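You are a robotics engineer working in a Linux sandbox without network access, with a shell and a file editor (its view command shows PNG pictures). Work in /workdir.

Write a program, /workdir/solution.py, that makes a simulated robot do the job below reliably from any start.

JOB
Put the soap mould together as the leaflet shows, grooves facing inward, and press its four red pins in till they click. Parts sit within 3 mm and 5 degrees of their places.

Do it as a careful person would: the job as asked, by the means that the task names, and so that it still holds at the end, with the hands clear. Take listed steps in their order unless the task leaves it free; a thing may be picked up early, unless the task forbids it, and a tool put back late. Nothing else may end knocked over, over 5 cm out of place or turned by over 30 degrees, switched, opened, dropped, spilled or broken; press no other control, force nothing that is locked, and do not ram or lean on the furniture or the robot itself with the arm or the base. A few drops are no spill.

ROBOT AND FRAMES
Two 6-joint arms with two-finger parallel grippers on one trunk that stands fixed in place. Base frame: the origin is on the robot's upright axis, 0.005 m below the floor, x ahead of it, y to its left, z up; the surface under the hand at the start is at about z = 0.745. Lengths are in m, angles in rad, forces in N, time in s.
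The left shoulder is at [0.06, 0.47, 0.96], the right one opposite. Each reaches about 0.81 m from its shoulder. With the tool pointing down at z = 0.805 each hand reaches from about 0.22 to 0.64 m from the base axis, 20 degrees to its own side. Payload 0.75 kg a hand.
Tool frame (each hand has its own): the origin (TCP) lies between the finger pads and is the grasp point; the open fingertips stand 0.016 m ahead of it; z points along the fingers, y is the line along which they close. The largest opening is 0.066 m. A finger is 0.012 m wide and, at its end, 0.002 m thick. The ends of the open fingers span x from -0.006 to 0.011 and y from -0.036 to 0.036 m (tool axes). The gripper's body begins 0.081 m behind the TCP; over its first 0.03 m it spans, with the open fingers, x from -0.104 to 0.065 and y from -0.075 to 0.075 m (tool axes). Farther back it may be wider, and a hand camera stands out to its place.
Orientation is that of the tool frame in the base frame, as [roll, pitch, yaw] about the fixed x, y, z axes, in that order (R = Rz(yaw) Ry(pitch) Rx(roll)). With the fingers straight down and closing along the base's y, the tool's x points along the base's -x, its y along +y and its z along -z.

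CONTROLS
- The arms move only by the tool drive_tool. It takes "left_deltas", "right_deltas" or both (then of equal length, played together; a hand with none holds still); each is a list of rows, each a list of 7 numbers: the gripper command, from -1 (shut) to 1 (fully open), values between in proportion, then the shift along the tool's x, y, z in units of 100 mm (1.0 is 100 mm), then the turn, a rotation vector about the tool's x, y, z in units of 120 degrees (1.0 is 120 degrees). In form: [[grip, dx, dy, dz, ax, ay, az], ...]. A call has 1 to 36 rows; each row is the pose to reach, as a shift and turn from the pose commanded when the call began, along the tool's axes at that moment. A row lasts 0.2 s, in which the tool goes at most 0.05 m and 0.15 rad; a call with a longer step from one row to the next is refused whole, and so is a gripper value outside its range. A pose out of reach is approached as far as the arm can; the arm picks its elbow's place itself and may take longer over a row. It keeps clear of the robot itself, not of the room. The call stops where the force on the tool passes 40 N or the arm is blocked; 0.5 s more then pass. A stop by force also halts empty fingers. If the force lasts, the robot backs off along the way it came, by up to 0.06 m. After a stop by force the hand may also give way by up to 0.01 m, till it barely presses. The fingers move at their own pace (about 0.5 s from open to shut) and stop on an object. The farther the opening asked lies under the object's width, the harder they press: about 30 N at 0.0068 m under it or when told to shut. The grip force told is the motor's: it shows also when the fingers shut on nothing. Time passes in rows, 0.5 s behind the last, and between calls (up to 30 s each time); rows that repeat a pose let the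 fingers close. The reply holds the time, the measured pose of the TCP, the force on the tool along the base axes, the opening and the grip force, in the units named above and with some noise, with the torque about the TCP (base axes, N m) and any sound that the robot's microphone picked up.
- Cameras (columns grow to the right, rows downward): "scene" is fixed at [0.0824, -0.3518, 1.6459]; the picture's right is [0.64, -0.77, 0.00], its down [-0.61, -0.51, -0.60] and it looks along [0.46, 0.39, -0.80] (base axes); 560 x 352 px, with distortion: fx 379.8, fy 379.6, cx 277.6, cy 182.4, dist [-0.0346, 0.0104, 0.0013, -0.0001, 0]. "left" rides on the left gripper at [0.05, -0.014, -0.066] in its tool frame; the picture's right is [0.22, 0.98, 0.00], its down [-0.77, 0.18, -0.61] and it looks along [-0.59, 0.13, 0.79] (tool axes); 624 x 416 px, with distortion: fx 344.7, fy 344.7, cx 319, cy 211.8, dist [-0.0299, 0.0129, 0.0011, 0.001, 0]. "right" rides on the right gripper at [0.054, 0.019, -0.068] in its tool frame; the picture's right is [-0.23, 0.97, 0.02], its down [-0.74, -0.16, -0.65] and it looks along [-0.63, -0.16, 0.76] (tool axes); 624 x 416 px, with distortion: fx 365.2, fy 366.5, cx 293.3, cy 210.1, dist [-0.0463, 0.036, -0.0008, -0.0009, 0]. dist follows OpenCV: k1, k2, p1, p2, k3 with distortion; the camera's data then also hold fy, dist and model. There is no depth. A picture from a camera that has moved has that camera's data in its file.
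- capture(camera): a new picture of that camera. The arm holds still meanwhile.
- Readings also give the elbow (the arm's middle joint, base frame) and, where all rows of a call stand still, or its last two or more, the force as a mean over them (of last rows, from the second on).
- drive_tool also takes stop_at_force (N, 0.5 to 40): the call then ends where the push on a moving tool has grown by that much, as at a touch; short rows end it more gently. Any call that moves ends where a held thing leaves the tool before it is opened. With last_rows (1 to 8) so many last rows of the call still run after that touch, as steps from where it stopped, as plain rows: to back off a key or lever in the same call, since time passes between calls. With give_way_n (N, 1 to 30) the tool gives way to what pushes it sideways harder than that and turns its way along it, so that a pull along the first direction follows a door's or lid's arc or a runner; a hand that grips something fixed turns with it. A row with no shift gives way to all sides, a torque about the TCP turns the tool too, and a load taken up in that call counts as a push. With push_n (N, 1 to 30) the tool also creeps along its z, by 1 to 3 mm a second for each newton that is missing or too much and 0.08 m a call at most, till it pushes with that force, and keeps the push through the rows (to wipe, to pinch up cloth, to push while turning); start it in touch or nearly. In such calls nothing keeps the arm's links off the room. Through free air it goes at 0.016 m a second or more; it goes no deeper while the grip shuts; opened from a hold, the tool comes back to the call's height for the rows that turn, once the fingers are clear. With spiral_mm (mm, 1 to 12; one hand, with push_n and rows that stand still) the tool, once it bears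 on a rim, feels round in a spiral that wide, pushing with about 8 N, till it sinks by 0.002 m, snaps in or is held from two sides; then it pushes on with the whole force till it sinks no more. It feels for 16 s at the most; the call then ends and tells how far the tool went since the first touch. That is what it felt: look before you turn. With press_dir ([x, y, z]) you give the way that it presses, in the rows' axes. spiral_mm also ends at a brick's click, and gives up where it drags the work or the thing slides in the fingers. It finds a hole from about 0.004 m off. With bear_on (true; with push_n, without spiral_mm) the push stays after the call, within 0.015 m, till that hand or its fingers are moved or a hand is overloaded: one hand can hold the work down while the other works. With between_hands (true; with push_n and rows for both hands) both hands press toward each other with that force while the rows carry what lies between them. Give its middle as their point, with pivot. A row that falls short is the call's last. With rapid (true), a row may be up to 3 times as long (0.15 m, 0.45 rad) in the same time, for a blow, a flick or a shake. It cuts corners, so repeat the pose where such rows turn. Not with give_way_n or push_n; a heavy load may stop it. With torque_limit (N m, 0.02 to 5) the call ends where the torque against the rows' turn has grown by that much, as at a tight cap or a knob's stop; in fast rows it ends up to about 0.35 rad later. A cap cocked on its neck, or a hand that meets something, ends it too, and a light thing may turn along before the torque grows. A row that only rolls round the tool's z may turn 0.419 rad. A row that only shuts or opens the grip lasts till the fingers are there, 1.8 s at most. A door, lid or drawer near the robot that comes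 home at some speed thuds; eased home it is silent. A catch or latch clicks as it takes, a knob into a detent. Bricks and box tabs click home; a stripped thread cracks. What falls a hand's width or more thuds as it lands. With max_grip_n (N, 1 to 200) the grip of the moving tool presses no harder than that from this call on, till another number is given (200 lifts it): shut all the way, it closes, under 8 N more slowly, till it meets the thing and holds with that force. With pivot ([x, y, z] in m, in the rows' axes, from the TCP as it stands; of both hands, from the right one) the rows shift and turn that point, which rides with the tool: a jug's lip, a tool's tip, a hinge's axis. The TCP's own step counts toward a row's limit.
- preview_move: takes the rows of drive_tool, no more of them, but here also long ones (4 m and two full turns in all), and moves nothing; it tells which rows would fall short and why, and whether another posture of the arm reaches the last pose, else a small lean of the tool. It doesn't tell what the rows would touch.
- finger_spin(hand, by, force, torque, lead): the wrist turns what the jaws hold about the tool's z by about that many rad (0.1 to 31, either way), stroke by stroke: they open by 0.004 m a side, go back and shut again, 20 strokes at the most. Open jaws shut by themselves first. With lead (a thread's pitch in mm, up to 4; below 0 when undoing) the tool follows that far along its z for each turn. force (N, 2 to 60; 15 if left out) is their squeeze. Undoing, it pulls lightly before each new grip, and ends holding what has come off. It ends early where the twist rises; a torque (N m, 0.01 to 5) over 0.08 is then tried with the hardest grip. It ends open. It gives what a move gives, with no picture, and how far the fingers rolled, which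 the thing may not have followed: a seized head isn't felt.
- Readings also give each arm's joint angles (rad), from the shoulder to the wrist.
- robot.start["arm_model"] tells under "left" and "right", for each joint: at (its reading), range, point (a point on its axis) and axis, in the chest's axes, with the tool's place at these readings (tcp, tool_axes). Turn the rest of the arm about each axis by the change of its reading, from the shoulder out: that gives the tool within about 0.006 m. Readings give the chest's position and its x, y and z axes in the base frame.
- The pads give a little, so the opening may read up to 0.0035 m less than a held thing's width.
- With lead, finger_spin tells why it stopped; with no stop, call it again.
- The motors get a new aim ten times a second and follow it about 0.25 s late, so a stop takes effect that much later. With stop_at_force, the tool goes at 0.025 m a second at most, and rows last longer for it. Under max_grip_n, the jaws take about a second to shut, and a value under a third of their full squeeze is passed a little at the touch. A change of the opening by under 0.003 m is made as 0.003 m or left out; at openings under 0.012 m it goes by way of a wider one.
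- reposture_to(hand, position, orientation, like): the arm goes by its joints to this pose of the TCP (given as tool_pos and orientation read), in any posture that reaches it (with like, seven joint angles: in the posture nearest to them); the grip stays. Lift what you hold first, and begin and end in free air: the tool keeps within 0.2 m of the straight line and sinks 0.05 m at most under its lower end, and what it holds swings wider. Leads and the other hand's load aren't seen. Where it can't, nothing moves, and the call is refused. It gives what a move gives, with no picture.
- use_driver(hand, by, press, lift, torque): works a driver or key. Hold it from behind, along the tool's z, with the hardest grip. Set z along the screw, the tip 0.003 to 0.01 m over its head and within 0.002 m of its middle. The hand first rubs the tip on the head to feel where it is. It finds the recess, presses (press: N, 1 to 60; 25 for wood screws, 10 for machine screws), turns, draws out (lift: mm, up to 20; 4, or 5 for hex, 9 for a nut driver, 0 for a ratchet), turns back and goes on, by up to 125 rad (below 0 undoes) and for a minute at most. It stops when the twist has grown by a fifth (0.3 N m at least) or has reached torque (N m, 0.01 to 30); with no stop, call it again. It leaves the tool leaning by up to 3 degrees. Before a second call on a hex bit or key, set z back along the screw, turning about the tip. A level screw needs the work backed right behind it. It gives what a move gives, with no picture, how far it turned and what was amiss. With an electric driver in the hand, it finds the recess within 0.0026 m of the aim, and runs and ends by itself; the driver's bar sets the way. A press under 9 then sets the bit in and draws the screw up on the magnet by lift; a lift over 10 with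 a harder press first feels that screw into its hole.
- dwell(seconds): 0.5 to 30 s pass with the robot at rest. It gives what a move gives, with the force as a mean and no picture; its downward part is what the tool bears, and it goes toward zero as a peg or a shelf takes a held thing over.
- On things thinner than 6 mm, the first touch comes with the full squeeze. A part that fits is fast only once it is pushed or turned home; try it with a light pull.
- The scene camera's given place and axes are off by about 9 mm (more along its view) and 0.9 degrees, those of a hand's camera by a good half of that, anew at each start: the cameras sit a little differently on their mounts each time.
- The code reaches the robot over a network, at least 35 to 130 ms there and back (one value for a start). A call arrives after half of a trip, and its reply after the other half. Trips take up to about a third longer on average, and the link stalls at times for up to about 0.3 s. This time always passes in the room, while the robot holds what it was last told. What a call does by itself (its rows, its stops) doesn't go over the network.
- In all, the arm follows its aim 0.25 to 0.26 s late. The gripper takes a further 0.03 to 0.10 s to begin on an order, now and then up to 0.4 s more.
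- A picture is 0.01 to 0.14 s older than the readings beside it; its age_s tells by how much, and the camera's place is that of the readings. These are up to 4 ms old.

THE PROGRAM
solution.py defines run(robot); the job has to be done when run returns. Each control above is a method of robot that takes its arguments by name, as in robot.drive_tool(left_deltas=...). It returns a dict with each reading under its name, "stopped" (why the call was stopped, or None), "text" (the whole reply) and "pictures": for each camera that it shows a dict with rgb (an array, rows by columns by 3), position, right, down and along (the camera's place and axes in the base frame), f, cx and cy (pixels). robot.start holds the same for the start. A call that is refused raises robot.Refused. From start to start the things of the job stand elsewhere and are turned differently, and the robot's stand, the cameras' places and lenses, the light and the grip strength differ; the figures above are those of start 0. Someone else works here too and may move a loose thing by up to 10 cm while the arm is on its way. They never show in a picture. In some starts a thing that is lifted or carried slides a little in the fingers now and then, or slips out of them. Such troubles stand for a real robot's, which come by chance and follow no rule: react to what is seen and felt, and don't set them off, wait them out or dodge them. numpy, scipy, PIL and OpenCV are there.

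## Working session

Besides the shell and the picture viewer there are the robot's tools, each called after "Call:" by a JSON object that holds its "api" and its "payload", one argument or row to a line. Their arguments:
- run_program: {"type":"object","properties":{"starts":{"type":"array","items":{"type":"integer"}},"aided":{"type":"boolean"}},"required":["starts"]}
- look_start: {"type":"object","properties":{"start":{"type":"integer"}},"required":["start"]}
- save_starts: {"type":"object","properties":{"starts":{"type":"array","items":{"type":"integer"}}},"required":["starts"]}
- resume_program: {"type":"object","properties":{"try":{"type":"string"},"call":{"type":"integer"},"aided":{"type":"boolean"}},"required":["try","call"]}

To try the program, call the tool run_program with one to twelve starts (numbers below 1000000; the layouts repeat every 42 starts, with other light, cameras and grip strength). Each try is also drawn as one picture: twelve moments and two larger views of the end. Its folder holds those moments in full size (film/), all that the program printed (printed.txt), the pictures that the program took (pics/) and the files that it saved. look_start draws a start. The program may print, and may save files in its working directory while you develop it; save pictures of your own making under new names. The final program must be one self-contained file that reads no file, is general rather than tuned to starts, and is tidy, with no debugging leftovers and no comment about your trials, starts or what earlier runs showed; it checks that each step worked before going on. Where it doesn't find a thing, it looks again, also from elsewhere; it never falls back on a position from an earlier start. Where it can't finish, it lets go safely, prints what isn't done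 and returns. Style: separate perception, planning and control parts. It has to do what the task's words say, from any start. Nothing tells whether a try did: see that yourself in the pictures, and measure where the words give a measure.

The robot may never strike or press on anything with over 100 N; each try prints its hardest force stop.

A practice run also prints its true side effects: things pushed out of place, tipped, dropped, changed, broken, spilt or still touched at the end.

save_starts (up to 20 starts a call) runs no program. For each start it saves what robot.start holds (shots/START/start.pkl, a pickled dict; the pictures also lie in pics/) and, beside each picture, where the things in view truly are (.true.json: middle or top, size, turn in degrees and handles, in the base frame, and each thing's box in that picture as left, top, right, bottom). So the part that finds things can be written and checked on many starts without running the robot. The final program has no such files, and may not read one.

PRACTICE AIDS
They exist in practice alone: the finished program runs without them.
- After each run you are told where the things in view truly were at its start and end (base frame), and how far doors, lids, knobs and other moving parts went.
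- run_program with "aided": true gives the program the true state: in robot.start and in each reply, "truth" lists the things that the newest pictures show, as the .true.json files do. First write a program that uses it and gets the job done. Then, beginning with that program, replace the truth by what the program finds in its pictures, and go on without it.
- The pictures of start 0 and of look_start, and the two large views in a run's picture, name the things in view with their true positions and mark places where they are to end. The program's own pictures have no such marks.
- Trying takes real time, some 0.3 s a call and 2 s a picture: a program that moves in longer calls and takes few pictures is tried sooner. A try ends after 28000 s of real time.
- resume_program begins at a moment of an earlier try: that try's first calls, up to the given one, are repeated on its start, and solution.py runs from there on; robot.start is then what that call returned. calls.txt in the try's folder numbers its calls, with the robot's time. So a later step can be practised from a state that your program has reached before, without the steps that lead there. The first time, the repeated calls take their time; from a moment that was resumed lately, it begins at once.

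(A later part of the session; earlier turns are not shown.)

```bash
cd /workdir && cat src/a_geometry.py src/b_robot.py src/c_parts.py
```

```text
"""Assembles the soap mould: long walls, short walls, pins, long dividers, short dividers.

Both arms are first calibrated on pictures of the mould's base. One hand then carries each part,
by way of the table or of the other hand where reach demands it, while the free hand's camera
watches it into its place.

Sections: geometry, models, perception, planning, control, and the job itself.
"""
import itertools
from dataclasses import dataclass

import cv2
import numpy as np
from scipy.optimize import least_squares
from scipy.spatial.transform import Rotation

MM = 1e-3
DEG = np.pi / 180
SIDES = ("left", "right")


class Setback(Exception):
    """A step did not work out; the caller may look again and retry."""


# ==================================================================================================
# Geometry: poses are 4 x 4 matrices; a twist is a shift and a rotation vector along the base axes
# ==================================================================================================

def frame(rotation=np.eye(3), position=(0, 0, 0)):
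    rotation, position = np.asarray(rotation), np.asarray(position)
    pose = np.zeros(np.broadcast_shapes(rotation.shape[:-2], position.shape[:-1]) + (4, 4))
    pose[..., :3, :3], pose[..., :3, 3], pose[..., 3, 3] = rotation, position, 1
    return pose


def shift(x=0.0, y=0.0, z=0.0):
    return frame(position=np.stack(np.broadcast_arrays(x, y, z), -1))


def turn(axis, angle):
    i, j = {"x": (1, 2), "y": (2, 0), "z": (0, 1)}[axis]
    pose = np.zeros(np.shape(angle) + (4, 4)) + np.eye(4)
    pose[..., i, i] = pose[..., j, j] = np.cos(angle)
    pose[..., j, i], pose[..., i, j] = np.sin(angle), -np.sin(angle)
    return pose


def inverse(pose):
    back = np.swapaxes(pose[..., :3, :3], -1, -2)
    return frame(back, -(back @ pose[..., :3, 3:])[..., 0])


def apply(pose, points):
    """Points (n x 3, or a single one) carried by a pose or by each of a stack of poses."""
    points = np.asarray(points, float)
    if points.ndim == 1:
        return pose[..., :3, :3] @ points + pose[..., :3, 3]
    return points @ np.swapaxes(pose[..., :3, :3], -1, -2) + pose[..., None, :3, 3]


def nudge(pose, twist):
    """The pose shifted, and turned about its own origin, by a twist."""
    twist = np.asarray(twist, float)
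    spin = Rotation.from_rotvec(twist[..., 3:]).as_matrix()
    return frame(spin @ pose[..., :3, :3], pose[..., :3, 3] + twist[..., :3])


def offset(pose, origin):
    """The twist that nudges origin to pose."""
    spin = Rotation.from_matrix(pose[..., :3, :3] @ np.swapaxes(origin[..., :3, :3], -1, -2))
    return np.concatenate([pose[..., :3, 3] - origin[..., :3, 3], spin.as_rotvec()], -1)


def length(vectors):
    return np.linalg.norm(vectors, axis=-1)


def unit(vectors):
    return vectors / (length(vectors)[..., None] + 1e-12)


def grid(*axes):
    """All combinations of the given values, one to a row."""
    return np.stack(np.meshgrid(*axes, indexing="ij"), -1).reshape(-1, len(axes))


def span(reach, step):
    """Evenly spaced values from -reach to reach, with 0 among them."""
    count = int(round(reach / step))
    return np.arange(-count, count + 1) * step


def yaw_of(pose):
    return np.arctan2(pose[..., 1, 0], pose[..., 0, 0])


def box_distance(points, low, high):
    """Signed distance of points from an axis-aligned box."""
    beyond = np.maximum(low - points, points - high)
    x, y, z = beyond[..., 0], beyond[..., 1], beyond[..., 2]
    outside = np.sqrt(np.maximum(x, 0) ** 2 + np.maximum(y, 0) ** 2 + np.maximum(z, 0) ** 2)
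    return outside + np.minimum(np.maximum(np.maximum(x, y), z), 0)


def box_entry(origin, rays, low, high):
    """How far rays go till they enter an axis-aligned box (inf if never), and the same per axis."""
    a, b = (low - origin) / rays, (high - origin) / rays
    near, far = np.minimum(a, b), np.maximum(a, b)
    enter = np.maximum(np.maximum(near[..., 0], near[..., 1]), near[..., 2])
    leave = np.minimum(np.minimum(far[..., 0], far[..., 1]), far[..., 2])
    return np.where((enter < leave) & (leave > 0), enter, np.inf), near
# ==================================================================================================
# Models: the arms and hands
# ==================================================================================================

SHOULDER = {"left": (0.06, 0.47, 0.96), "right": (0.06, -0.47, 0.96)}
UPPER_ARM, ELBOW_CRANK, FOREARM, WRIST_TO_TCP = 0.30585, 0.19595, 0.3, 0.1998
JOINT_LOW = np.array([-1.9, -1.0, 0.5, -2.4, 0.28, -2.97])  # well off the ends and singularities
JOINT_HIGH = np.array([1.9, 1.17, 2.6, 2.4, 2.12, 2.97])
REST = np.array([0, -0.4, 2.15, 0, 1.3, 0])  # a posture out of the way
PLATFORM = np.array([[-1, -1, 0], [0.16, 1, 0.84]])  # the box that carries the shoulders
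FINGERTIP = 0.016  # ahead of the TCP
FULL_OPENING = 0.066

# Expected size of the errors that calibration finds: joint zeros, shoulder mount, camera mount.
ERROR_SPREAD = np.array([0.012] * 3 + [0.035] * 3 + [0.005, 0.005, 0.002, 0.004, 0.004]
                        + [0.005] * 3 + [0.005] * 3)

# Cross-sections of a finger: z, half width, inner face, outer face (from the edge of the opening).
FINGER = np.array([[16, 6, 0, 2.2], [0, 12, 1.2, 7.5], [-20, 20, 2.8, 14], [-42, 29, 4.5, 21],
                   [-55, 28, 5.5, 25], [-62, 20, 5.5, 25], [-73, 20, 5.5, 25]]) * MM
FINGER_BALLS = np.array([[0, 2, 10, 8], [0, 4, -1, 12], [0, 7, -15, 17], [-10, 11, -34, 18],
                         [10, 11, -34, 18], [0, 14, -58, 26]]) * MM
# Balls (x, y, z, radius) round the gripper's rail, its motor, the wrist and the spare camera.
HAND_BALLS = np.array(
    [[x, y, -85, 19] for x in (-14, 12) for y in (-62, -37, -12, 12, 37, 62)]
    + [[-14, 0, -116, 32], [0, 0, -155, 42], [0, 0, -200, 40], [-55, 0, -125, 18]]
    + [[x, y, z, 17] for x, z in ((-103, -112), (-82, -121)) for y in (-11, 11)]) * MM


def link_frames(joints):
    """The frames of the six joints and of the TCP, from the shoulder."""
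    q = np.moveaxis(np.asarray(joints), -1, 0)
    steps = (turn("z", q[0]), turn("y", q[1] + ELBOW_CRANK),
             shift(z=UPPER_ARM) @ turn("y", q[2] - ELBOW_CRANK), shift(z=FOREARM) @ turn("z", q[3]),
             turn("y", q[4]), turn("z", q[5]), shift(z=WRIST_TO_TCP))
    return list(itertools.accumulate(steps, np.matmul))


def solve_joints(tcp):
    """Elbow-up joint angles for TCP poses from the shoulder; the arm is straight where too short."""
    wrist = tcp[..., :3, 3] - WRIST_TO_TCP * tcp[..., :3, 2]
    x, y, z = np.moveaxis(wrist, -1, 0)
    cosine = (x * x + y * y + z * z - UPPER_ARM ** 2 - FOREARM ** 2) / (2 * UPPER_ARM * FOREARM)
    waist, bend = np.arctan2(y, x), np.arccos(np.clip(cosine, -1, 1))
    lean = (np.arctan2(np.hypot(x, y), z)
            - np.arctan2(FOREARM * np.sin(bend), UPPER_ARM + FOREARM * np.cos(bend)))
    rest = turn("y", -lean - bend) @ turn("z", -waist) @ tcp
    return np.stack([waist, lean - ELBOW_CRANK, bend + ELBOW_CRANK,
                     np.arctan2(rest[..., 1, 2], rest[..., 0, 2]),
                     np.arccos(np.clip(rest[..., 2, 2], -1, 1)),
                     np.arctan2(rest[..., 2, 1], -rest[..., 2, 0])], -1)


def joint_margin(joints):
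    """How far the tightest joint lies inside its working range."""
    return np.minimum(joints - JOINT_LOW, JOINT_HIGH - joints).min(-1)


def finger_points(opening, heights):
    """Points on the edges of the two fingers (2 x n x 3) at these heights along the tool's z."""
    half, inner, outer = (np.interp(-heights, -FINGER[:, 0], FINGER[:, k]) for k in (1, 2, 3))
    points = np.concatenate([np.c_[x, y + opening / 2, heights]
                             for x in (-half, half) for y in (inner, outer)])
    return np.array([points, points * [1, -1, 1]])


class Arm:
    """What is known of one arm: its calibration and its present posture."""

    def __init__(self, side, eye, picture):
        self.side, self.nominal_eye = side, eye
        self.picture = picture  # any one from its camera, for the lens's data
        self.joints = np.zeros(6)
        self.opening = FULL_OPENING
        self.load, self.hold = None, np.eye(4)  # the part in the hand, and its pose from the TCP
        self.set_errors(np.zeros(len(ERROR_SPREAD)))

    def set_errors(self, errors):
        self.errors = errors
        self.mount = nudge(shift(*SHOULDER[self.side]), np.r_[errors[6:11], 0])
        self.eye = nudge(self.nominal_eye, errors[11:])

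    def tool(self, joints=None):
        """Where the TCP truly is at these joint readings."""
        joints = self.joints if joints is None else joints
        return self.mount @ link_frames(joints + self.errors[:6])[-1]

    def camera(self, joints=None):
        return self.tool(joints) @ self.eye

    def solve(self, tool):
        return solve_joints(inverse(self.mount) @ tool) - self.errors[:6]

    def jacobian(self, point):
        """The twist (6 x 6, about a point) that each joint gives in the present posture."""
        links = self.mount @ np.array(link_frames(self.joints + self.errors[:6])[:6])
        axes = links[range(6), :3, [2, 1, 1, 2, 1, 2]]
        return np.c_[np.cross(axes, point - links[:, :3, 3]), axes].T

    def hand_balls(self, opening):
        """Balls (x, y, z, radius) round the hand, in the tool's frame; the fingers' come first."""
        fingers = FINGER_BALLS + [0, opening / 2, 0, 0]
        camera = np.r_[apply(self.eye, [0, 0, -0.012]), 0.016]
        return np.vstack([fingers, fingers * [1, -1, 1, 1], camera, HAND_BALLS])

    def clears(self, part, grasps):
        """For which grasps, given in the part's frame, the hand's body stays off the part."""
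        body = self.hand_balls(0)[2 * len(FINGER_BALLS):]
        return (part.distance(apply(part.pose @ grasps, body[:, :3])) - body[:, 3]).min(1) > 0.004

    def balls(self, joints=None, opening=None, loaded=False):
        """Centres and radii of coarse balls round the whole arm, in one posture or in many."""
        joints = self.joints if joints is None else joints
        hand = self.hand_balls(self.opening if opening is None else opening)
        if loaded and self.load:
            load = self.load.balls()
            hand = np.r_[hand, np.c_[apply(self.hold, load[:, :3]), load[:, 3]]]
        links = link_frames(joints + self.errors[:6])
        forearm = np.outer(np.linspace(0, 0.85 * FOREARM, 7), [0, 0, 1])
        centres = np.concatenate([apply(self.mount @ links[-1], hand[:, :3]),
                                  apply(self.mount @ links[2], forearm)], -2)
        return centres, np.r_[hand[:, 3], [0.045] * len(forearm)]
# ==================================================================================================
# Models: the kit. Measures are in mm; all of them scale together by a factor that is measured.
# A flat part has x along it, z up and its origin under its middle; a wall's grooves face +y.
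# A pin has its origin at its point and z toward its head.
# ==================================================================================================

BOARD, LINER = (287.4, 222.3, 16.75), (212.0, 148.6, 3.9)
CORNER_X, CORNER_Y = 114.0, 82.3  # the pins' holes
WALL_THICKNESS, WALL_HEIGHT = 15.3, 41.8
NOTCH_WIDTH, NOTCH_DEPTH = 17.15, 21.5
GROOVE_WIDTH, GROOVE_DEPTH = 4.4, 3.83
LONG_GROOVES, SHORT_GROOVES = (-64.5, -21.5, 21.5, 64.5), (-25.4, 25.4)
DIVIDER_THICKNESS, DIVIDER_HEIGHT, SLOT_WIDTH, SLOT_DEPTH = 3.0, 36.9, 3.6, 19.3
PIN_LENGTH, PIN_RADIUS, HEAD_LENGTH, HEAD_RADIUS = 70.0, 3.35, 18.3, 9.55
HEAD_RIMS = ((9.2, 52.0, -90, 0), (9.55, 67.0, 0, 45), (6.6, 70.0, 45, 90))  # radius, z, facing below, above
BLOCK, HOLDER = (172.3, 34.3, 32.0), (176.3, 95.6, 18.6)
HOLDER_FLOOR = 8.8
LEAFLET, LEAFLET_LEAN = (460.0, 30.0, 350.0), 33 * DEG  # generous: it is only to be kept clear of

COLOURS = {"mat": (95, 140, 105), "wall": (230, 170, 105), "board": (185, 128, 90),
           "white": (235, 235, 232), "blue": (95, 160, 215), "red": (220, 50, 60),
           "steel": (190, 185, 180), "block": (125, 90, 70), "holder": (80, 60, 52),
           "hole": (45, 30, 20)}
MATERIAL = {name: index for index, name in enumerate(COLOURS)}
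UNPAINTED = -1


def edge_samples(points, tangents, weight, paint=UNPAINTED):
    """Rows of point, tangent, weight, and the material that is known to lie on the left."""
    rows = np.empty((len(points), 8))
    rows[:, :3], rows[:, 3:6], rows[:, 6], rows[:, 7] = points * MM, tangents, weight, paint
    return rows


def circle(count):
    """Radial and tangential unit vectors round the z axis."""
    spokes = turn("z", np.arange(count) * 2 * np.pi / count)
    return spokes[:, :3, 0], spokes[:, :3, 1]


class Shape:
    """A rigid shape: boxes that fill it, and sample points on its edges."""

    def __init__(self):
        self.boxes = np.empty((0, 2, 3))
        self.materials = np.empty(0, int)
        self.samples = np.empty((0, 8))

    def outline(self, eye):
        """The edge samples that may show from this point of view."""
        return self.samples

    def add_box(self, low, high, material):
        self.boxes = np.concatenate([self.boxes, np.array([[low, high]]) * MM])
        self.materials = np.append(self.materials, MATERIAL[material])
        self.low, self.high = self.boxes[:, 0].min(0), self.boxes[:, 1].max(0)

    def add_edge(self, start, end, weight, trim):
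        size, along = length(end - start), unit(end - start)
        trim = min(trim, size / 2)
        count = max(1, round((size - 2 * trim) / (1.2 if size < 6 else 2 if size < 20 else 4)))
        places = trim + (np.arange(count) + 0.5) / count * (size - 2 * trim)
        self.samples = np.r_[self.samples, edge_samples(start + np.outer(places, along), along, weight)]

    def add_holes(self, centres, radius):
        radial, tangent = circle(14)
        rims = [edge_samples(c + radius * radial, tangent, 1.5, MATERIAL["hole"]) for c in centres]
        self.samples = np.vstack([self.samples, *rims])
        return self

    def add_solid(self, size, material, cuts=(), floor=0.0, trim=1.0, top=1.0, foot=0.3, upright=1.0):
        """A block less some box-shaped cuts; top, foot and upright weigh its kinds of edges."""
        low = np.array([-size[0] / 2, -size[1] / 2, floor])
        bounds = np.clip(np.reshape([(low, low + size), *cuts], (-1, 3)), low, low + size)
        planes = [np.unique(column) for column in bounds.T]
        middles = np.stack(np.meshgrid(*[(p[1:] + p[:-1]) / 2 for p in planes], indexing="ij"), -1)
        filled = np.ones(middles.shape[:3], bool)
        for cut_low, cut_high in cuts:
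            filled &= ~((middles > cut_low) & (middles < cut_high)).all(-1)
        for i, layer in enumerate(filled):
            j, k = np.nonzero(layer)
            self.add_box((planes[0][i], planes[1][j.min()], planes[2][k.min()]),
                         (planes[0][i + 1], planes[1][j.max() + 1], planes[2][k.max() + 1]), material)
        for axis in range(3):
            cells = np.moveaxis(np.pad(filled, 1), axis, 2).astype(int)
            convex = cells[1:, 1:] + cells[:-1, 1:] + cells[1:, :-1] + cells[:-1, :-1] == 1
            ends = np.argwhere(np.diff(convex, axis=2))
            ends = np.insert(ends[:, :2], axis, ends[:, 2], axis=1)
            for start, end in np.stack([planes[k][ends[:, k]] for k in range(3)], -1).reshape(-1, 2, 3):
                weight = upright if axis == 2 else foot if start[2] == floor else top
                if weight:
                    self.add_edge(start, end, weight, trim)
        return self


class PinShape(Shape):
    """A round pin, whose outline depends on the point of view."""

    def __init__(self):
        super().__init__()
        neck, head = PIN_LENGTH - HEAD_LENGTH, 0.95 * HEAD_RADIUS
        self.add_box((-PIN_RADIUS, -PIN_RADIUS, 0), (PIN_RADIUS, PIN_RADIUS, neck), "steel")
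        self.add_box((-head, -head, neck), (head, head, PIN_LENGTH), "red")

    def outline(self, eye):
        eye, neck, up = eye / MM, PIN_LENGTH - HEAD_LENGTH, np.array([0, 0, 1.0])
        facing, rows = unit(eye * [1, 1, 0]), []
        for sign in (-1, 1):
            aside = sign * np.cross(up, facing)
            shaft = PIN_RADIUS * aside + np.outer(np.arange(6, neck - 1, 1.5), up)
            to_head, rays = (neck + HEAD_LENGTH / 2) * up - shaft, unit(eye - shaft)
            clear = length(np.cross(to_head, rays)) > 1.3 * HEAD_RADIUS
            rows.append(edge_samples(shaft[clear], sign * up, 0.7, MATERIAL["steel"]))
            flank = HEAD_RADIUS * aside + np.outer(np.arange(neck + 2, PIN_LENGTH - 3.5, 1.2), up)
            rows.append(edge_samples(flank, sign * up, 1.0, MATERIAL["red"]))
        radial, tangent = circle(40)
        for radius, height, *slopes in HEAD_RIMS:
            rim = radius * radial + height * up
            lower, upper = (((np.cos(slope) * radial + np.sin(slope) * up) * (eye - rim)).sum(1) > 0
                            for slope in np.radians(slopes))
            shows = (lower != upper) & ((height > neck + 2) | (np.abs(radial @ facing) < 0.9))
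            way = np.where(upper, 1, -1)[shows, None]
            rows.append(edge_samples(rim[shows], way * tangent[shows], 1.0, MATERIAL["red"]))
        return np.vstack(rows)


def wall_shape(size, corner, grooves, notch_up):
    cuts = [((x - GROOVE_WIDTH / 2, WALL_THICKNESS / 2 - GROOVE_DEPTH, -1),
             (x + GROOVE_WIDTH / 2, 99, 99)) for x in grooves]
    bottom, top = (WALL_HEIGHT - NOTCH_DEPTH, 99) if notch_up else (-1, NOTCH_DEPTH)
    cuts += [((x - NOTCH_WIDTH / 2, -99, bottom), (x + NOTCH_WIDTH / 2, 99, top))
             for x in (-corner, corner)]
    shape = Shape().add_solid((size, WALL_THICKNESS, WALL_HEIGHT), "wall", cuts)
    return shape.add_holes(grid((-corner, corner), [0], [bottom if notch_up else WALL_HEIGHT]), 4.3)


def divider_shape(size, material, slots, slots_up):
    bottom, top = (DIVIDER_HEIGHT - SLOT_DEPTH, 99) if slots_up else (-1, SLOT_DEPTH)
    cuts = [((x - SLOT_WIDTH / 2, -99, bottom), (x + SLOT_WIDTH / 2, 99, top)) for x in slots]
    return Shape().add_solid((size, DIVIDER_THICKNESS, DIVIDER_HEIGHT), material, cuts)


SHAPES = {
    "base": Shape().add_solid(BOARD, "board", trim=8, top=0.6, foot=0.25, upright=0)
                   .add_solid(LINER, "white", floor=BOARD[2], trim=3, foot=0, upright=0)
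                   .add_holes(grid((-CORNER_X, CORNER_X), (-CORNER_Y, CORNER_Y), [BOARD[2]]), 4.0),
    "long wall": wall_shape(270.0, CORNER_X, LONG_GROOVES, True),
    "short wall": wall_shape(206.5, CORNER_Y, SHORT_GROOVES, False),
    "long divider": divider_shape(218.2, "white", LONG_GROOVES, True),
    "short divider": divider_shape(154.9, "blue", SHORT_GROOVES, False),
    "pin": PinShape(),
    "block": Shape().add_solid(BLOCK, "block", trim=4, upright=0)
                    .add_holes(grid(LONG_GROOVES, [0], [BLOCK[2]]), 4.15),
    "holder": Shape().add_solid(HOLDER, "holder", trim=4, top=0.5, foot=0.15, upright=0),
    "leaflet": Shape().add_solid(LEAFLET, "white", top=0, foot=0, upright=0),
}


def seat(x, y, z, degrees=0):
    return shift(x * MM, y * MM, z * MM) @ turn("z", degrees * DEG)


# Where the parts belong on the base, in the leaflet's order. The base's +y points away from the robot.
SEATS = {
    "long wall": [seat(0, CORNER_Y, BOARD[2], 180), seat(0, -CORNER_Y, BOARD[2])],
    "short wall": [seat(CORNER_X, 0, BOARD[2], 90), seat(-CORNER_X, 0, BOARD[2], -90)],
    "pin": [seat(x, y, BOARD[2] + WALL_HEIGHT + HEAD_LENGTH - PIN_LENGTH)
            for y in (CORNER_Y, -CORNER_Y) for x in (-CORNER_X, CORNER_X)],
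    "long divider": [seat(0, y, BOARD[2] + LINER[2]) for y in SHORT_GROOVES[::-1]],
    "short divider": [seat(x, 0, BOARD[2] + LINER[2], 90) for x in LONG_GROOVES],
}
# The kinds of parts into which each kind has to fit.
MATES = {"long wall": (), "short wall": ("long wall",), "pin": ("short wall",),
         "long divider": ("short wall",), "short divider": ("long wall", "long divider")}


class Part:
    """One thing on the table, where it is believed to be."""

    def __init__(self, kind, pose, scale):
        self.kind, self.pose, self.scale = kind, pose, scale
        self.seat = None  # its index in SEATS once it is in the mould

    @property
    def shape(self):
        return SHAPES[self.kind]

    @property
    def size(self):
        return (self.shape.high - self.shape.low) * self.scale

    @property
    def middle(self):
        return apply(self.pose, [0, 0, self.size[2] / 2])

    @property
    def marks(self):
        """The points, in its own frame, by which its place is judged: the leading ones, then its top."""
        x, _, z = self.size
        ends = [[0, 0, 0]] if self.kind == "pin" else [[-x / 2, 0, 0], [x / 2, 0, 0]]
        return np.array(ends + [[0, 0, z]])

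    def balls(self):
        """Balls (x, y, z, radius) that roughly fill the part, in its own frame."""
        x, y, z = self.size
        if self.kind == "pin":
            shaft = [[0, 0, h, PIN_RADIUS] for h in range(3, 52, 8)]
            head = [0, 0, PIN_LENGTH - HEAD_LENGTH / 2, HEAD_RADIUS]
            return np.array(shaft + [head]) * MM * self.scale
        radius = min(y, z) / 2
        rows = [np.linspace(radius, side - radius, int((side - 2 * radius) / 0.014 + 1.9))
                for side in (x, y, z)]
        return grid(*rows, [radius]) - [x / 2, y / 2, 0, 0]

    def gap_to(self, other):
        balls = self.balls()
        return (other.distance(apply(self.pose, balls[:, :3])) - balls[:, 3]).min()

    def distance(self, points):
        """Signed distance of points from the part, leaving out its notches and grooves."""
        local = apply(inverse(self.pose), points) / self.scale
        shape = self.shape
        boxes = shape.boxes if len(shape.boxes) <= 2 else [(shape.low, shape.high)]
        return np.minimum.reduce([box_distance(local, *box) for box in boxes]) * self.scale


class Bench:
    """The robot's arms, the table and the things on it."""

    def __init__(self, arms, table):
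        self.arms, self.table = arms, table
        self.base, self.parts = None, []
        self.outline = None  # of the table's top

    def other(self, arm):
        return self.arms[arm is self.arms[0]]

    @property
    def mould(self):
        return [self.base] + [part for part in self.parts if part.seat is not None]

    @property
    def resting(self):
        return [part for part in self.parts if all(part is not arm.load for arm in self.arms)]

    def inset(self, point):
        """How far a point lies inside the table's outline."""
        return cv2.pointPolygonTest(self.outline, (float(point[0]), float(point[1])), True)

    def seat_pose(self, kind, index):
        local = SEATS[kind][index]
        return self.base.pose @ frame(local[:3, :3], local[:3, 3] * self.base.scale)

    def berth(self, kind, index):
        """A seat's pose, moved with the parts that are there already and that it has to fit into."""
        seat, crossings, strays = self.seat_pose(kind, index), [], []
        for mate in self.mould:
            if mate.kind in MATES[kind]:
                home = self.seat_pose(mate.kind, mate.seat)
                along, across, _ = apply(inverse(home), seat[:3, 3])
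                if kind != "pin" or abs(across) < 0.01:
                    crossing = [along, 0, 0.8 * mate.size[2]]
                    crossings.append((apply(home, crossing) - seat[:3, 3]) * [1, 1, 0])
                    strays.append(apply(mate.pose, crossing) - apply(home, crossing))
        if not strays:
            return seat
        yaw = np.cross(crossings, strays)[:, 2].sum() / (np.square(crossings).sum() + 1e-4)
        return nudge(seat, np.r_[np.mean(strays, 0)[:2], 0, 0, 0, yaw])

    def clearance(self, centres, radii, ignore=(), table=True):
        """How far each set of balls stays from the furniture and the resting things."""
        gaps = np.minimum(centres[..., 2] - self.table if table else 1.0, box_distance(centres, *PLATFORM))
        for part in self.resting:
            if part not in ignore:
                corners = apply(part.pose, grid(*zip(part.shape.low, part.shape.high)) * part.scale)
                low, high = corners.min(0) - 0.08, corners.max(0) + 0.08
                near = (centres[..., 2] < high[2]) & (centres[..., 0] > low[0])
                near &= (centres[..., 1] > low[1]) & (centres[..., 1] < high[1])
                gaps[near] = np.minimum(gaps[near], part.distance(centres[near]))
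        return (gaps - radii).min(-1)
```

```bash
cd /workdir && cat src/d_vision.py src/e_finding.py
```

```text
# ==================================================================================================
# Perception: fitting the models' edges to pictures
# ==================================================================================================

# Log colour to brightness, red against green, and yellow against blue.
OPPONENT = np.array([[1 / 3, 1 / 3, 1 / 3], [1.2, -1.2, 0], [0.5, 0.5, -1]], np.float32)
# Passes of a fit: how many pixels to search across each edge, and the shrinking match widths.
FINE = ((5, (2, 1.5, 1)), (3, (1, 0.8, 0.8)))
WIDE = ((12, (6, 5, 4, 3, 2)),) + FINE
CAMERA_SLACK = (0.6 * MM, 0.002)  # how far a calibrated camera may be from where it is reckoned

# How materials look: where each of the three tones, taken against the mat, fades in and out.
LOOKS = {"mat": ((-1.0, -0.6, 0.4, 0.7), (-0.7, -0.5, -0.16, -0.08), (-0.25, -0.15, 0.15, 0.3)),
         "wall": ((-0.4, 0.5, 8, 9), (-0.04, 0.05, 0.65, 0.85), (0.12, 0.25, 8, 9)),
         "white": ((-0.2, 0.7, 8, 9), (-0.2, -0.1, 0.12, 0.22), (-0.2, -0.1, 0.12, 0.22)),
         "blue": ((-0.8, 0.5, 8, 9), (-9, -8, -0.15, -0.05), (-9, -8, -0.17, -0.08)),
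         "block": ((-9, -8, 0.3, 0.6), (0.0, 0.1, 0.65, 0.85), (-0.1, 0.05, 0.6, 0.8)),
         "red": ((-1.6, -1.0, 8, 9), (0.55, 0.85, 8, 9), (-9, -8, 0.9, 1.3))}


def tone(rgb):
    return np.log(np.asarray(rgb, np.float32) + 12) @ OPPONENT.T


TONES = tone(list(COLOURS.values()))


def spread(position, angle):
    """Covariance of a twist that is equally unsure in all directions."""
    return np.diag([position ** 2] * 3 + [angle ** 2] * 3)


def flat_spread(position, yaw, height=0.05 * MM, tilt=1e-4):
    """Covariance of the twist of a thing that stands on a level surface."""
    return np.diag(np.square([position, position, height, tilt, tilt, yaw]))


def camera_pose(picture):
    axes = np.array([picture["right"], picture["down"], picture["along"]]).T
    return frame(Rotation.from_matrix(axes).as_matrix(), picture["position"])


class View:
    """A picture with its camera's pose and a mask of where the robot hides the table."""

    def __init__(self, picture, arms, arm=None):
        self.rgb = np.ascontiguousarray(picture["rgb"], np.uint8)
        self.focal = np.array([picture["f"], picture.get("fy", picture["f"])])
        self.centre = np.array([picture["cx"], picture["cy"]])
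        self.distortion = np.array(picture.get("dist", np.zeros(5)))
        self.arm, self.reckoned = arm, camera_pose(picture)
        self.postures = {each: (each.joints, each.opening) for each in arms}
        self.reckon()

    @property
    def joints(self):
        return self.postures[self.arm][0]

    def reckon(self):
        """Works out the camera's pose and the mask from the arms' present calibration."""
        self.pose = self.reckoned = self.arm.camera(self.joints) if self.arm else self.reckoned
        self.hidden = np.zeros(self.rgb.shape[:2], np.uint8)
        for arm, posture in self.postures.items():
            self.hide(arm, *posture)
        self.hidden = cv2.dilate(self.hidden, np.ones((7, 7), np.uint8))
        self.hidden[:2] = self.hidden[-2:] = self.hidden[:, :2] = self.hidden[:, -2:] = 1

    def hide(self, arm, joints, opening):
        tool, heights = arm.tool(joints), np.linspace(FINGER[0, 0], FINGER[-1, 0], 16)
        for finger in finger_points(opening, heights):
            pixels, depth = self.project(apply(tool, finger).reshape(4, -1, 3))
            for k in range(len(heights) - 1):
                corners = pixels[:, k:k + 2][depth[:, k:k + 2] > 0.004]
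                if len(corners) > 2:
                    hull = cv2.convexHull(np.round(corners).astype(np.int32))
                    cv2.fillConvexPoly(self.hidden, hull, 1)
                    cv2.polylines(self.hidden, [hull], True, 1, 7 if arm is self.arm else 1)
        if arm is not self.arm:
            centres, radii = arm.balls(joints, opening)
            body = apply(inverse(tool), centres)[:, 2] < -0.065
            for pixel, depth, radius in zip(*self.project(centres[body]), radii[body]):
                if depth > radius:
                    size = 1.1 * radius * self.focal[0] / depth
                    cv2.circle(self.hidden, (int(pixel[0]), int(pixel[1])), int(size), 1, -1)

    def pixels(self, local):
        """Where points given in the camera's frame fall in the picture."""
        depth = np.maximum(local[..., 2], 1e-3)
        x, y = local[..., 0] / depth, local[..., 1] / depth
        k1, k2, p1, p2, k3 = self.distortion
        r = np.minimum(x * x + y * y, 1.8)
        gain, near = 1 + r * (k1 + r * (k2 + r * k3)), r < 1.8
        bent = np.stack([x * gain + near * (2 * p1 * x * y + p2 * (r + 2 * x * x)),
                         y * gain + near * (p1 * (r + 2 * y * y) + 2 * p2 * x * y)], -1)
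        return bent * self.focal + self.centre

    def project(self, points):
        local = (points - self.pose[:3, 3]) @ self.pose[:3, :3]
        return self.pixels(local), local[..., 2]

    def shows(self, pixels):
        rows, columns = self.hidden.shape
        u = np.clip(pixels[..., 0] + 0.5, 0, columns - 1).astype(int)
        v = np.clip(pixels[..., 1] + 0.5, 0, rows - 1).astype(int)
        return self.hidden[v, u] == 0

    def colours(self, pixels):
        return cv2.remap(self.rgb, pixels.astype(np.float32), None, cv2.INTER_LINEAR,
                         borderMode=cv2.BORDER_REPLICATE).astype(np.float32)

    def likeness(self, material):
        """How much each pixel looks like a material, from 0 to 1."""
        tones = tone(cv2.GaussianBlur(self.rgb, (3, 3), 0.6))
        green = tones[::4, ::4][(tones[::4, ::4, 1] < -0.1) & (self.hidden[::4, ::4] == 0)]
        tones -= (np.median(green, 0) if len(green) > 200 else TONES[MATERIAL["mat"]]) * [1, 0, 0.6]
        fades = [np.interp(tones[..., k], bounds, (0, 1, 1, 0)) for k, bounds in enumerate(LOOKS[material])]
        return np.prod(fades, 0, np.float32)


def cast_rays(eye, rays, parts):
    """How far each ray goes till it meets a part, and the tone expected there."""
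    reach, tones = np.full(len(rays), np.inf), np.tile(TONES[MATERIAL["mat"]], (len(rays), 1))
    for part in parts:
        shape, axes = part.shape, part.pose[:3, :3]
        origin, local = (eye - part.pose[:3, 3]) @ axes / part.scale, rays @ axes / part.scale + 1e-12
        near = np.nonzero(box_entry(origin, local, shape.low, shape.high)[0] < reach)[0]
        if not len(near):
            continue
        entry, by_axis = box_entry(origin, local[near, None], shape.boxes[:, 0], shape.boxes[:, 1])
        first = np.nonzero(entry.min(1) < reach[near])[0]
        box, hit = entry[first].argmin(1), near[first]
        reach[hit], axis = entry[first, box], by_axis[first, box].argmax(1)
        level = origin[axis] + local[hit, axis] * reach[hit]
        recessed = (level > shape.low[axis] + 1e-4) & (level < shape.high[axis] - 1e-4)
        tones[hit] = TONES[shape.materials[box]]
        tones[hit, 0] -= (np.abs(axes[2, axis]) < 0.6) * (0.5 + 0.35 * recessed)
    return reach, tones


class Trace:
    """A part's visible edge samples in one view, with the picture's edges found across them."""

    def __init__(self, view, part, scene, radius):
        self.view, self.part, self.radius = view, part, radius
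        eye = view.pose[:3, 3]
        blockers = [p for p in scene if p is not part] + ([] if part.kind == "pin" else [part])
        rows = part.shape.outline(apply(inverse(part.pose), eye) / part.scale)
        points = apply(part.pose, rows[:, :3] * part.scale)
        pixels, depth = view.project(points)
        tangents, rays = rows[:, 3:6] @ part.pose[:3, :3].T, unit(points - eye)
        across = np.cross(tangents, rays)
        keep = np.nonzero(view.shows(pixels) & (depth > 0.02) & (length(across) > 0.25))[0]
        if len(keep):
            keep = keep[cast_rays(eye, rays[keep], blockers)[0] > length(points[keep] - eye) - 0.6 * MM]
        self.count = len(keep)
        if not self.count:
            return
        rows, points, rays, across = rows[keep], points[keep], rays[keep], across[keep]
        aside = unit(across) * 1.5 / view.focal[0]
        left, right = np.split(cast_rays(eye, np.r_[rays + aside, rays - aside], blockers)[1], 2)
        paint = rows[:, 7].astype(int)
        left[paint != UNPAINTED] = TONES[paint[paint != UNPAINTED]]
        self.local, self.origin = rows[:, :3], pixels[keep]
        self.weight = rows[:, 6] * length(across) * (length(left - right) > 0.05)
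        along = unit(view.project(points + 1e-4 * tangents[keep])[0] - self.origin)
        self.normal = np.c_[along[:, 1], -along[:, 0]]
        self.find_edges(along, unit(left - right), paint == MATERIAL["steel"])

    def find_edges(self, along, expected, mirroring):
        """Rates colour steps across each sample by how well they agree with the expected step."""
        steps = span(self.radius + 2, 0.5)
        line = self.origin[:, None] + self.normal[:, None] * steps[:, None]
        profile = sum(self.view.colours(line + k * along[:, None]) for k in (-0.8, 0, 0.8)) / 3
        after, before = (profile[:, 4:] + profile[:, 3:-1]) / 2, (profile[:, :-4] + profile[:, 1:-3]) / 2
        change = (2 * (after - before) / (after + before + 24)) @ OPPONENT.T
        size = length(change) + 1e-6
        agreement = np.clip((np.einsum("ntc,nc->nt", change, expected) / size - 0.1) / 0.6, 0, 1)
        agreement[mirroring] = np.maximum(agreement[mirroring], 0.4)
        response = agreement * size ** 2 / (size ** 2 + 0.01) * self.view.shows(line[:, 2:-2])
        self.response = response[:, 1:-1]
        slope = length(after - before)
        a, b, c = slope[:, :-2], slope[:, 1:-1], slope[:, 2:]
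        peak = (b > a) & (b >= c)
        place = np.where(peak, steps[3:-3] + 0.25 * (a - c) / np.minimum(a - 2 * b + c, -1e-6), 999)
        best = np.argsort(-self.response * peak, axis=1)[:, :4]
        self.strength = np.take_along_axis(self.response * peak, best, 1)
        self.place = np.take_along_axis(place, best, 1)

    def match(self, width):
        """Pairs each sample with an edge; gives the misses in pixels and how much each counts."""
        view = self.view
        self.points = apply(self.part.pose, self.local * self.part.scale)
        pixels, depth = view.project(self.points)
        misses = ((pixels - self.origin) * self.normal).sum(1)[:, None] - self.place
        belief = self.strength * np.exp(-0.5 * np.minimum((misses / width) ** 2, 60))
        best = np.arange(self.count), belief.argmax(1)
        slant = (self.points - view.pose[:3, 3]) @ view.pose[:3, :2] / depth[:, None]
        pull = np.c_[self.normal, -(self.normal * slant).sum(1)] * (view.focal[0] / depth)[:, None]
        self.pull = pull @ view.pose[:3, :3].T
        return misses[best], self.weight * belief[best] ** 2 / (belief.sum(1) + 0.05)

    def slopes(self, pivot):
        """How the last misses change when the part moves by a twist about the pivot."""
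        return np.c_[self.pull, np.cross(self.points - pivot, self.pull)]


def trace_all(views, parts, scene, radius):
    traces = (Trace(view, part, scene, radius) for view in views for part in parts)
    return [trace for trace in traces if trace.count]


@dataclass
class Fit:
    """How well the pictures bear out a fit."""
    traces: list
    information: np.ndarray  # from the pictures alone, on the twists of the groups, then the views

    def evidence(self, *parts):
        """The weight of the edge samples that were found, and of all that should show."""
        traces = [t for t in self.traces if not parts or t.part in parts]
        return sum(t.match(1.0)[1].sum() for t in traces), sum(t.weight.sum() for t in traces)

    def quality(self, *parts):
        found, expected = self.evidence(*parts)
        return found / (expected + 5)


def fit(views, scene, groups=(), fixed=(), passes=FINE, slack=CAMERA_SLACK):
    """Adjusts the views' poses and those of some groups of parts until the edges agree.

    A group is a list of parts that move as one, with the covariance of its first part's twist.
    The fixed parts only serve to place the cameras; the scene's parts may hide others.
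    """
    slot = {part: k for k, (parts, _) in enumerate(groups) for part in parts}
    movers = [parts[0] for parts, _ in groups] + list(views)
    homes = [parts[0].pose for parts, _ in groups] + [view.reckoned for view in views]
    priors = np.linalg.inv([covariance for _, covariance in groups] + [spread(*slack)] * len(views))
    blocks = np.arange(6 * len(movers)).reshape(-1, 6)
    for radius, widths in passes:
        traces = trace_all(views, [*slot, *fixed], scene, radius)
        for width in widths:
            normal, push = np.zeros((blocks.size, blocks.size)), np.zeros(blocks.size)
            for trace in traces:
                miss, weight = trace.match(width)
                slopes, block = -trace.slopes(trace.view.pose[:3, 3]), blocks[movers.index(trace.view)]
                if trace.part in slot:
                    k = slot[trace.part]
                    slopes, block = np.c_[slopes, trace.slopes(movers[k].pose[:3, 3])], np.r_[block, blocks[k]]
                weighted = slopes.T * weight / width ** 2
                normal[np.ix_(block, block)] += weighted @ slopes
                push[block] -= weighted @ miss
            information = normal.copy()
            strays = offset(np.array([mover.pose for mover in movers]), np.array(homes))
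            for block, prior, stray in zip(blocks, priors, strays):
                normal[np.ix_(block, block)] += prior
                push[block] -= prior @ stray
            twists = np.linalg.solve(normal, push).reshape(-1, 6)
            for (parts, _), twist in zip(groups, twists):
                move_together(parts, nudge(parts[0].pose, twist))
            for view, twist in zip(views, twists[len(groups):]):
                view.pose = nudge(view.pose, twist)
    return Fit(traces, information)


def move_together(parts, pose):
    """Gives the first part this pose, and carries the others along."""
    motion = pose @ inverse(parts[0].pose)
    for part in parts[1:]:
        part.pose = motion @ part.pose
    parts[0].pose = pose


def best_twist(views, parts, scene, twists, pivot, radius, blur=2):
    """Of many small twists of some parts about a pivot, the one that lays most edges on edges."""
    traces = trace_all(views, parts, scene, radius)
    if not traces:
        return np.zeros(6)
    for trace in traces:
        trace.match(1.0)
    slopes = np.concatenate([trace.slopes(pivot) for trace in traces])
    response = np.concatenate([trace.response * trace.weight[:, None] for trace in traces])
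    stride = 1 + len(slopes) * len(twists) // 4_000_000
    slopes, response = slopes[::stride], response[::stride].astype(np.float32)
    response = cv2.GaussianBlur(cv2.dilate(response, np.ones((1, 2 * blur + 1))), (4 * blur + 1, 1), blur)
    response[:, [0, -1]] = 0
    column = np.clip(2 * (twists @ slopes.T + radius) + 0.5, 0, response.shape[1] - 1).astype(np.int16)
< truncated 71 characters >)
    return twists[(response[np.arange(len(slopes)), column].sum(1) * modesty).argmax()]
# ==================================================================================================
# Perception: finding things on the table, and calibrating the arms
# ==================================================================================================

WORKSPACE = np.array([[0.16, -0.72], [0.86, 0.72]])  # the part of the table that the arms can reach


class TopView:
    """A level plane laid out as a grid, with x along its rows."""

    def __init__(self, height, step, area=WORKSPACE):
        self.height, self.step, self.corner = height, step, area[0]
        xs, ys = (np.arange(low, high, step) for low, high in area.T)
        self.points = grid(xs, ys, [height]).reshape(len(xs), len(ys), 3).swapaxes(0, 1)

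    def layers(self, views, image_of):
        """Each view's image laid on the plane, and where it shows the plane at all."""
        for view in views:
            pixels = view.project(self.points)[0].astype(np.float32)
            yield cv2.remap(image_of(view), pixels, None, cv2.INTER_LINEAR), view.shows(pixels)

    def blend(self, views, image_of, doubt=1e-3):
        total, count = 0, doubt
        for layer, shows in self.layers(views, image_of):
            shows = shows.reshape(shows.shape + (1,) * (layer.ndim - 2))
            total, count = total + layer * shows, count + shows
        return (total / count).astype(np.float32)

    def likeness(self, views, material):
        return self.blend(views, lambda view: view.likeness(material), doubt=0.3)

    def vacant(self, bench):
        """Where the plane lies over the table and outside the things that are known."""
        vacant = np.zeros(self.points.shape[:2], np.uint8)
        cv2.fillConvexPoly(vacant, np.int32((bench.outline - self.corner) / self.step), 1)
        vacant = cv2.dilate(vacant, np.ones((int(0.04 / self.step),) * 2))
        for part in bench.resting:
            if part.kind != "holder":
                vacant[part.distance(self.points) < 0.002] = 0
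        return vacant

    def scan(self, layer, template, yaws, count=1, spacing=0.01):
        """The best (score, pose) pairs for a template, which scores means of the layer over boxes."""
        rows, columns = layer.shape[:2]
        finds = []
        for yaw in yaws:
            spin = turn("z", -yaw)[:2, :2]
            corners = grid((0, columns), (0, rows)) @ spin.T
            start, size = corners.min(0), np.ptp(corners, axis=0).astype(int)
            turned = cv2.warpAffine(layer, np.c_[spin, -start], tuple(size))

            def mean(size_x, size_y, x=0.0, y=0.0):
                box = tuple(int(side / self.step / 2) * 2 + 1 for side in (size_x, size_y))
                return np.roll(cv2.blur(turned, box), (-round(y / self.step), -round(x / self.step)), (0, 1))

            score = template(mean)
            for _ in range(min(count, 6)):
                _, best, _, (u, v) = cv2.minMaxLoc(score)
                x, y = ((u, v) + start) @ spin * self.step + self.corner
                finds.append((best, shift(x, y, self.height) @ turn("z", yaw)))
                along, across = int(0.1 / self.step), int(spacing / self.step)
                score[max(v - across, 0):v + across + 1, max(u - along, 0):u + along] = -np.inf
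        kept = []
        for score, pose in sorted(finds, key=lambda find: -find[0]):
            apart = (inverse(other) @ pose for _, other in kept)
            if len(kept) < count and not any(abs(d[0, 3]) < 0.1 and abs(d[1, 3]) < spacing
                                             and abs(d[1, 0]) < 0.25 for d in apart):
                kept.append((score, pose))
        return kept


def find_base(views, table):
    """The base's rough pose: a white rectangle in a wooden border."""
    (board_x, board_y, height), (liner_x, liner_y, _) = np.array([BOARD, LINER]) * MM

    def template(mean):
        inside, scores = mean(0.85 * liner_x, 0.85 * liner_y), []
        for sign in (-1, 1):
            for border in (mean(0.025, liner_y, x=sign * (board_x + liner_x) / 4),
                           mean(liner_x, 0.025, y=sign * (board_y + liner_y) / 4)):
                step = border - inside
                scores.append(np.minimum(step[..., 1] + step[..., 2], 3 * step[..., 1]))
                scores.append(0.5 - step[..., 0])
        return np.min(scores, 0) + 0.5 * np.mean(scores[::2], 0) - 2 * length(inside[..., 1:])

    top = TopView(table + height, 0.004, WORKSPACE * [1, 0.6])
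    layer = top.blend(views, lambda view: tone(view.rgb))
    score, pose = top.scan(layer, template, np.arange(-180, 0, 3) * DEG)[0]
    note("base", score, pose[:3, 3] / MM)  #DBG
    return Part("base", shift(z=-height) @ pose, 1.0) if score > 0.5 else None


def sight_base(view, base, reach):
    """Places a camera by the base alone; gives the weights of its twist, or None if it fails."""
    steps = span(reach, 0.008)
    spins = grid(steps, steps, span(0.6 * reach, 0.025))
    twists = np.array([np.r_[0, 0, depth, spin] for depth in span(0.1 * reach, 0.016) for spin in spins])
    twists = (twists.reshape(-1, 3) @ view.pose[:3, :3].T).reshape(-1, 6)
    radius = int(1.3 * reach * view.focal[0])
    view.pose = nudge(view.pose, -best_twist([view], [base], [base], twists, view.pose[:3, 3], radius, 4))
    result = fit([view], [base], fixed=[base], passes=WIDE, slack=(0.01, 0.04))
    view.quality = result.quality()  #DBG
    if result.quality() < 0.45:
        return None
    covariance = np.linalg.inv(0.1 * result.information + np.eye(6)) + spread(0.25 * MM, 0.001)
    return np.linalg.cholesky(np.linalg.inv(covariance)).T


def adjust_arms(arms, base, sightings):
    """Fits the arms' errors and the base's pose and scale to the sightings; gives their misfits."""
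    views, weights = zip(*sightings)
    seen = inverse(base.pose) @ np.array([view.pose for view in views])
    seen[:, :3, 3] /= base.scale
    joints, home, trust = np.array([view.joints for view in views]), base.pose, np.ones((len(views), 1))
    spreads = np.r_[np.tile(ERROR_SPREAD, len(arms)), 0.1, 0.1, 0.1, 0.3, 0.04]

    def misfits(values):
        *errors, x, y, z, yaw, growth = values * spreads
        base.pose, base.scale = nudge(home, (x, y, z, 0, 0, yaw)), 1 + growth
        reckoned = np.empty_like(seen)
        for arm, own in zip(arms, np.reshape(errors, (len(arms), -1))):
            arm.set_errors(own)
            taken = [view.arm is arm for view in views]
            reckoned[taken] = arm.camera(joints[taken])
        measured = base.pose @ frame(seen[:, :3, :3], seen[:, :3, 3] * base.scale)
        return np.einsum("nij,nj->ni", weights, offset(reckoned, measured))

    values = np.concatenate([arm.errors for arm in arms] + [[0, 0, 0, 0, base.scale - 1]]) / spreads
    for tolerance in (100, 30, 10, 5, 4, 4):
        values = least_squares(lambda v: np.r_[(trust * misfits(v)).ravel(), v], values, max_nfev=4).x
        misfit = length(misfits(values))
        trust = (1 + (misfit[:, None] / tolerance) ** 2) ** -0.5
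    return misfit


def calibrate(arms, base, views):
    """Calibrates the arms on pictures of the bare base; gives the views that bear it out."""
    agreeing = []
    for reach in (0.15, 0.05, 0.01):
        for view in views:
            view.reckon()
        sightings = [(view, sight_base(view, base, reach)) for view in views]
        sightings = [(view, weights) for view, weights in sightings if weights is not None]
        if sightings:
            misfit = adjust_arms(arms, base, sightings)
            agreeing = [view for (view, _), miss in zip(sightings, misfit) if miss < 6]
            note("cal", len(views), len(sightings), len(agreeing), np.median(misfit), base.scale)  #DBG
    for view in views:
        view.reckon()
    return agreeing


def find_outline(views, table):
    """The outline of the mat that covers the table."""
    top = TopView(table, 0.005, WORKSPACE + [[-0.1, 0], [0.1, 0]])
    mat = cv2.morphologyEx(np.uint8(top.likeness(views, "mat") > 0.5), cv2.MORPH_OPEN, np.ones((5, 5)))
    patches = cv2.connectedComponents(cv2.dilate(mat, np.ones((7, 7))))[1] * mat
    large = np.bincount(patches.ravel())[patches] > 1500
    return cv2.convexHull(top.points[(mat > 0) & large][:, :2].astype(np.float32))


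def find_leaflet(views, bench):
    """The leaflet, by its foot: a long line behind the base with white beyond it and none before."""
    def template(mean):
        return np.minimum(*[mean(0.18, 0.02, x, 0.012) - mean(0.18, 0.02, x, -0.012) for x in (-0.1, 0.1)])

    top = TopView(bench.table, 0.005, WORKSPACE + [[0.3, 0], [0.1, 0]])
    layer = top.likeness(views, "white") * (bench.base.distance(top.points) > 0.005)
    score, pose = top.scan(layer, template, np.arange(-130, -49, 2.5) * DEG)[0]
    note("leaflet", score)  #DBG
    foot = pose if score > 0.15 else bench.base.pose @ shift(y=0.14)
    return Part("leaflet", foot @ turn("x", -LEAFLET_LEAN) @ shift(y=LEAFLET[1] / 2 * MM), 1.0)


def closest_views(views, part, count):
    """The views that show most of a part."""
    points = apply(part.pose, part.balls()[:, :3])
    worth = [(view.shows(pixels) * (depth > 0.03) / length(points - view.pose[:3, 3])).mean()
             for view in views for pixels, depth in [view.project(points)]]
    return [views[k] for k in np.argsort(worth)[::-1][:count] if worth[k] > 0]


def try_pose(views, part, scene, covariance, twists=None, passes=FINE):
    """Fits a guess at a part's pose, leaving the views as they are; gives the fit's quality."""
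    poses = [view.pose for view in views]
    if twists is not None:
        part.pose = nudge(part.pose, best_twist(views, [part], scene, twists, part.pose[:3, 3], 24))
    quality = fit(views, scene, [([part], covariance)], passes=passes).quality()
    for view, pose in zip(views, poses):
        view.pose = pose
    return quality


def sliding_twists(pose, along, across, yaw):
    """Level twists of a pose: all combinations of some steps along it, across it and round it."""
    steps = grid(along, across, [0], [0], [0], yaw)
    steps[:, :2] = steps[:, :2] @ turn("z", yaw_of(pose))[:2, :2].T
    return steps


def keep_best(guesses, known, count, least):
    """The best of some (quality, part) guesses that leave room for each other and the known parts."""
    found = []
    note("guesses", guesses[0][1].kind if guesses else "", np.sort([q for q, _ in guesses])[::-1][:12] * 100)  #DBG
    for quality, part in sorted(guesses, key=lambda guess: -guess[0]):
        overlap = -0.4 * min(part.size.min(), 0.012)
        if quality > least and all(part.gap_to(other) > overlap for other in known + found
                                   if other.kind not in ("holder", "leaflet")):
            part.quality = quality  #DBG
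            found.append(part)
    return found[:count]


def find_bars(views, bench, kind, count, floor=0.0, rolls=(0,), area=WORKSPACE):
    """Walls, dividers or the block, resting on a floor and rolled about their length by some angle."""
    scale, shape = bench.base.scale, SHAPES[kind]
    centring = shift(z=-shape.high[2] * scale / 2)
    size_x, size_y, size_z = np.abs(apply(turn("x", rolls[0]), shape.high - shape.low)) * scale

    def template(mean):
        flanks = [mean(size_x, 0.004, y=sign * (size_y / 2 + 0.004)) for sign in (-1, 1)]
        ends = [mean(0.016, size_y, x=sign * (size_x / 2 + 0.012)) for sign in (-1, 1)]
        return mean(size_x, 0.8 * size_y) - 0.4 * sum(flanks) - 0.1 * sum(ends)

    top = TopView(bench.table + floor + size_z, 0.002, area)
    layer = top.likeness(views, list(COLOURS)[shape.materials[0]]) * top.vacant(bench)
    guesses = []
    for score, pose in top.scan(layer, template, np.arange(0, 180, 1.5) * DEG, count + 2):
        near = closest_views(views, Part(kind, pose @ centring @ centring, scale), 5)
        twists = sliding_twists(pose, span(0.016, 0.002), span(0.003, 0.001), span(1.2 * DEG, 0.4 * DEG))
        for slide in (0, -0.03, 0.03) if score > 0.15 and near else ():
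            parts = [Part(kind, pose @ shift(slide, 0, -size_z / 2) @ turn("z", flip) @ turn("x", roll) @ centring, scale)
                     for roll in rolls for flip in ((0, np.pi) if "wall" in kind else (0,))]
            qualities = [try_pose(near, part, bench.parts, part_spread(part), twists) for part in parts]
            guesses += zip(qualities, parts)
            if max(qualities) > 0.6:
                break
    return keep_best(guesses, bench.resting, count, 0.35)


def part_spread(part):
    """How unsure the pose of a part is that has just been found, or was left alone for a while."""
    if part.kind == "pin":
        return flat_spread(0.004, 0.15, 1 * MM, 0.05)
    return flat_spread(0.003, 0.02, 0.3 * MM, 0.01 if "divider" in part.kind else 0.002)


def find_pins(views, bench, count, area=WORKSPACE):
    """Pins: a red head at any height, and from there the shaft in the direction that fits best."""
    scale, tops = bench.base.scale, [TopView(bench.table + z * MM, 0.004, area) for z in range(10, 80, 10)]
    redness = np.array([cv2.GaussianBlur(top.likeness(views, "red") * top.vacant(bench), (0, 0), 1.3)
                        for top in tops])
    points, guesses = np.array([top.points for top in tops]), []
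    reach = (PIN_LENGTH - HEAD_LENGTH / 2) * MM * scale
    for _ in range(count + 1):
        if redness.max() < 0.25:
            break
        head = points.reshape(-1, 3)[redness.argmax()]
        redness[length(points[..., :2] - head[:2]) < 0.016 + 0.3 * np.abs(points[..., 2] - head[2])] = 0
        drop = np.arcsin(min((head[2] - bench.table - 0.003) / reach, 1))
        slopes = np.linspace(drop, 0.1, int(drop / 0.3) + 1)
        pins = [Part("pin", shift(*head) @ turn("z", yaw) @ turn("y", np.pi / 2 - slope) @ shift(z=-reach), scale)
                for yaw, slope in grid(np.arange(0, 360, 8) * DEG, slopes)]
        near = closest_views(views, pins[0], 4)
        marks = [shaft_mark(near, pin) for pin in pins]
        guesses += [(try_pose(near, pins[k], bench.parts, spread(0.003, 0.1)), pins[k])
                    for k in np.argsort(marks)[-3:]]
    return keep_best(guesses, bench.resting, count, 0.3)


def shaft_mark(views, pin):
    """A quick rating of how well a pin's outline lies near edges in the pictures."""
    traces = trace_all(views, [pin], [], 4)
    return sum(trace.match(2.5)[1].sum() for trace in traces) / (sum(t.weight.sum() for t in traces) + 30)


def place_holder(bench):
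    """The holder, which stands crosswise under the middle of the row of dividers."""
    dividers = [part for part in bench.parts if "divider" in part.kind]
    x, y, _ = np.mean([part.middle for part in dividers], 0)
    pose = shift(x, y, bench.table) @ turn("z", yaw_of(dividers[0].pose) + np.pi / 2)
    return Part("holder", pose, bench.base.scale)
```

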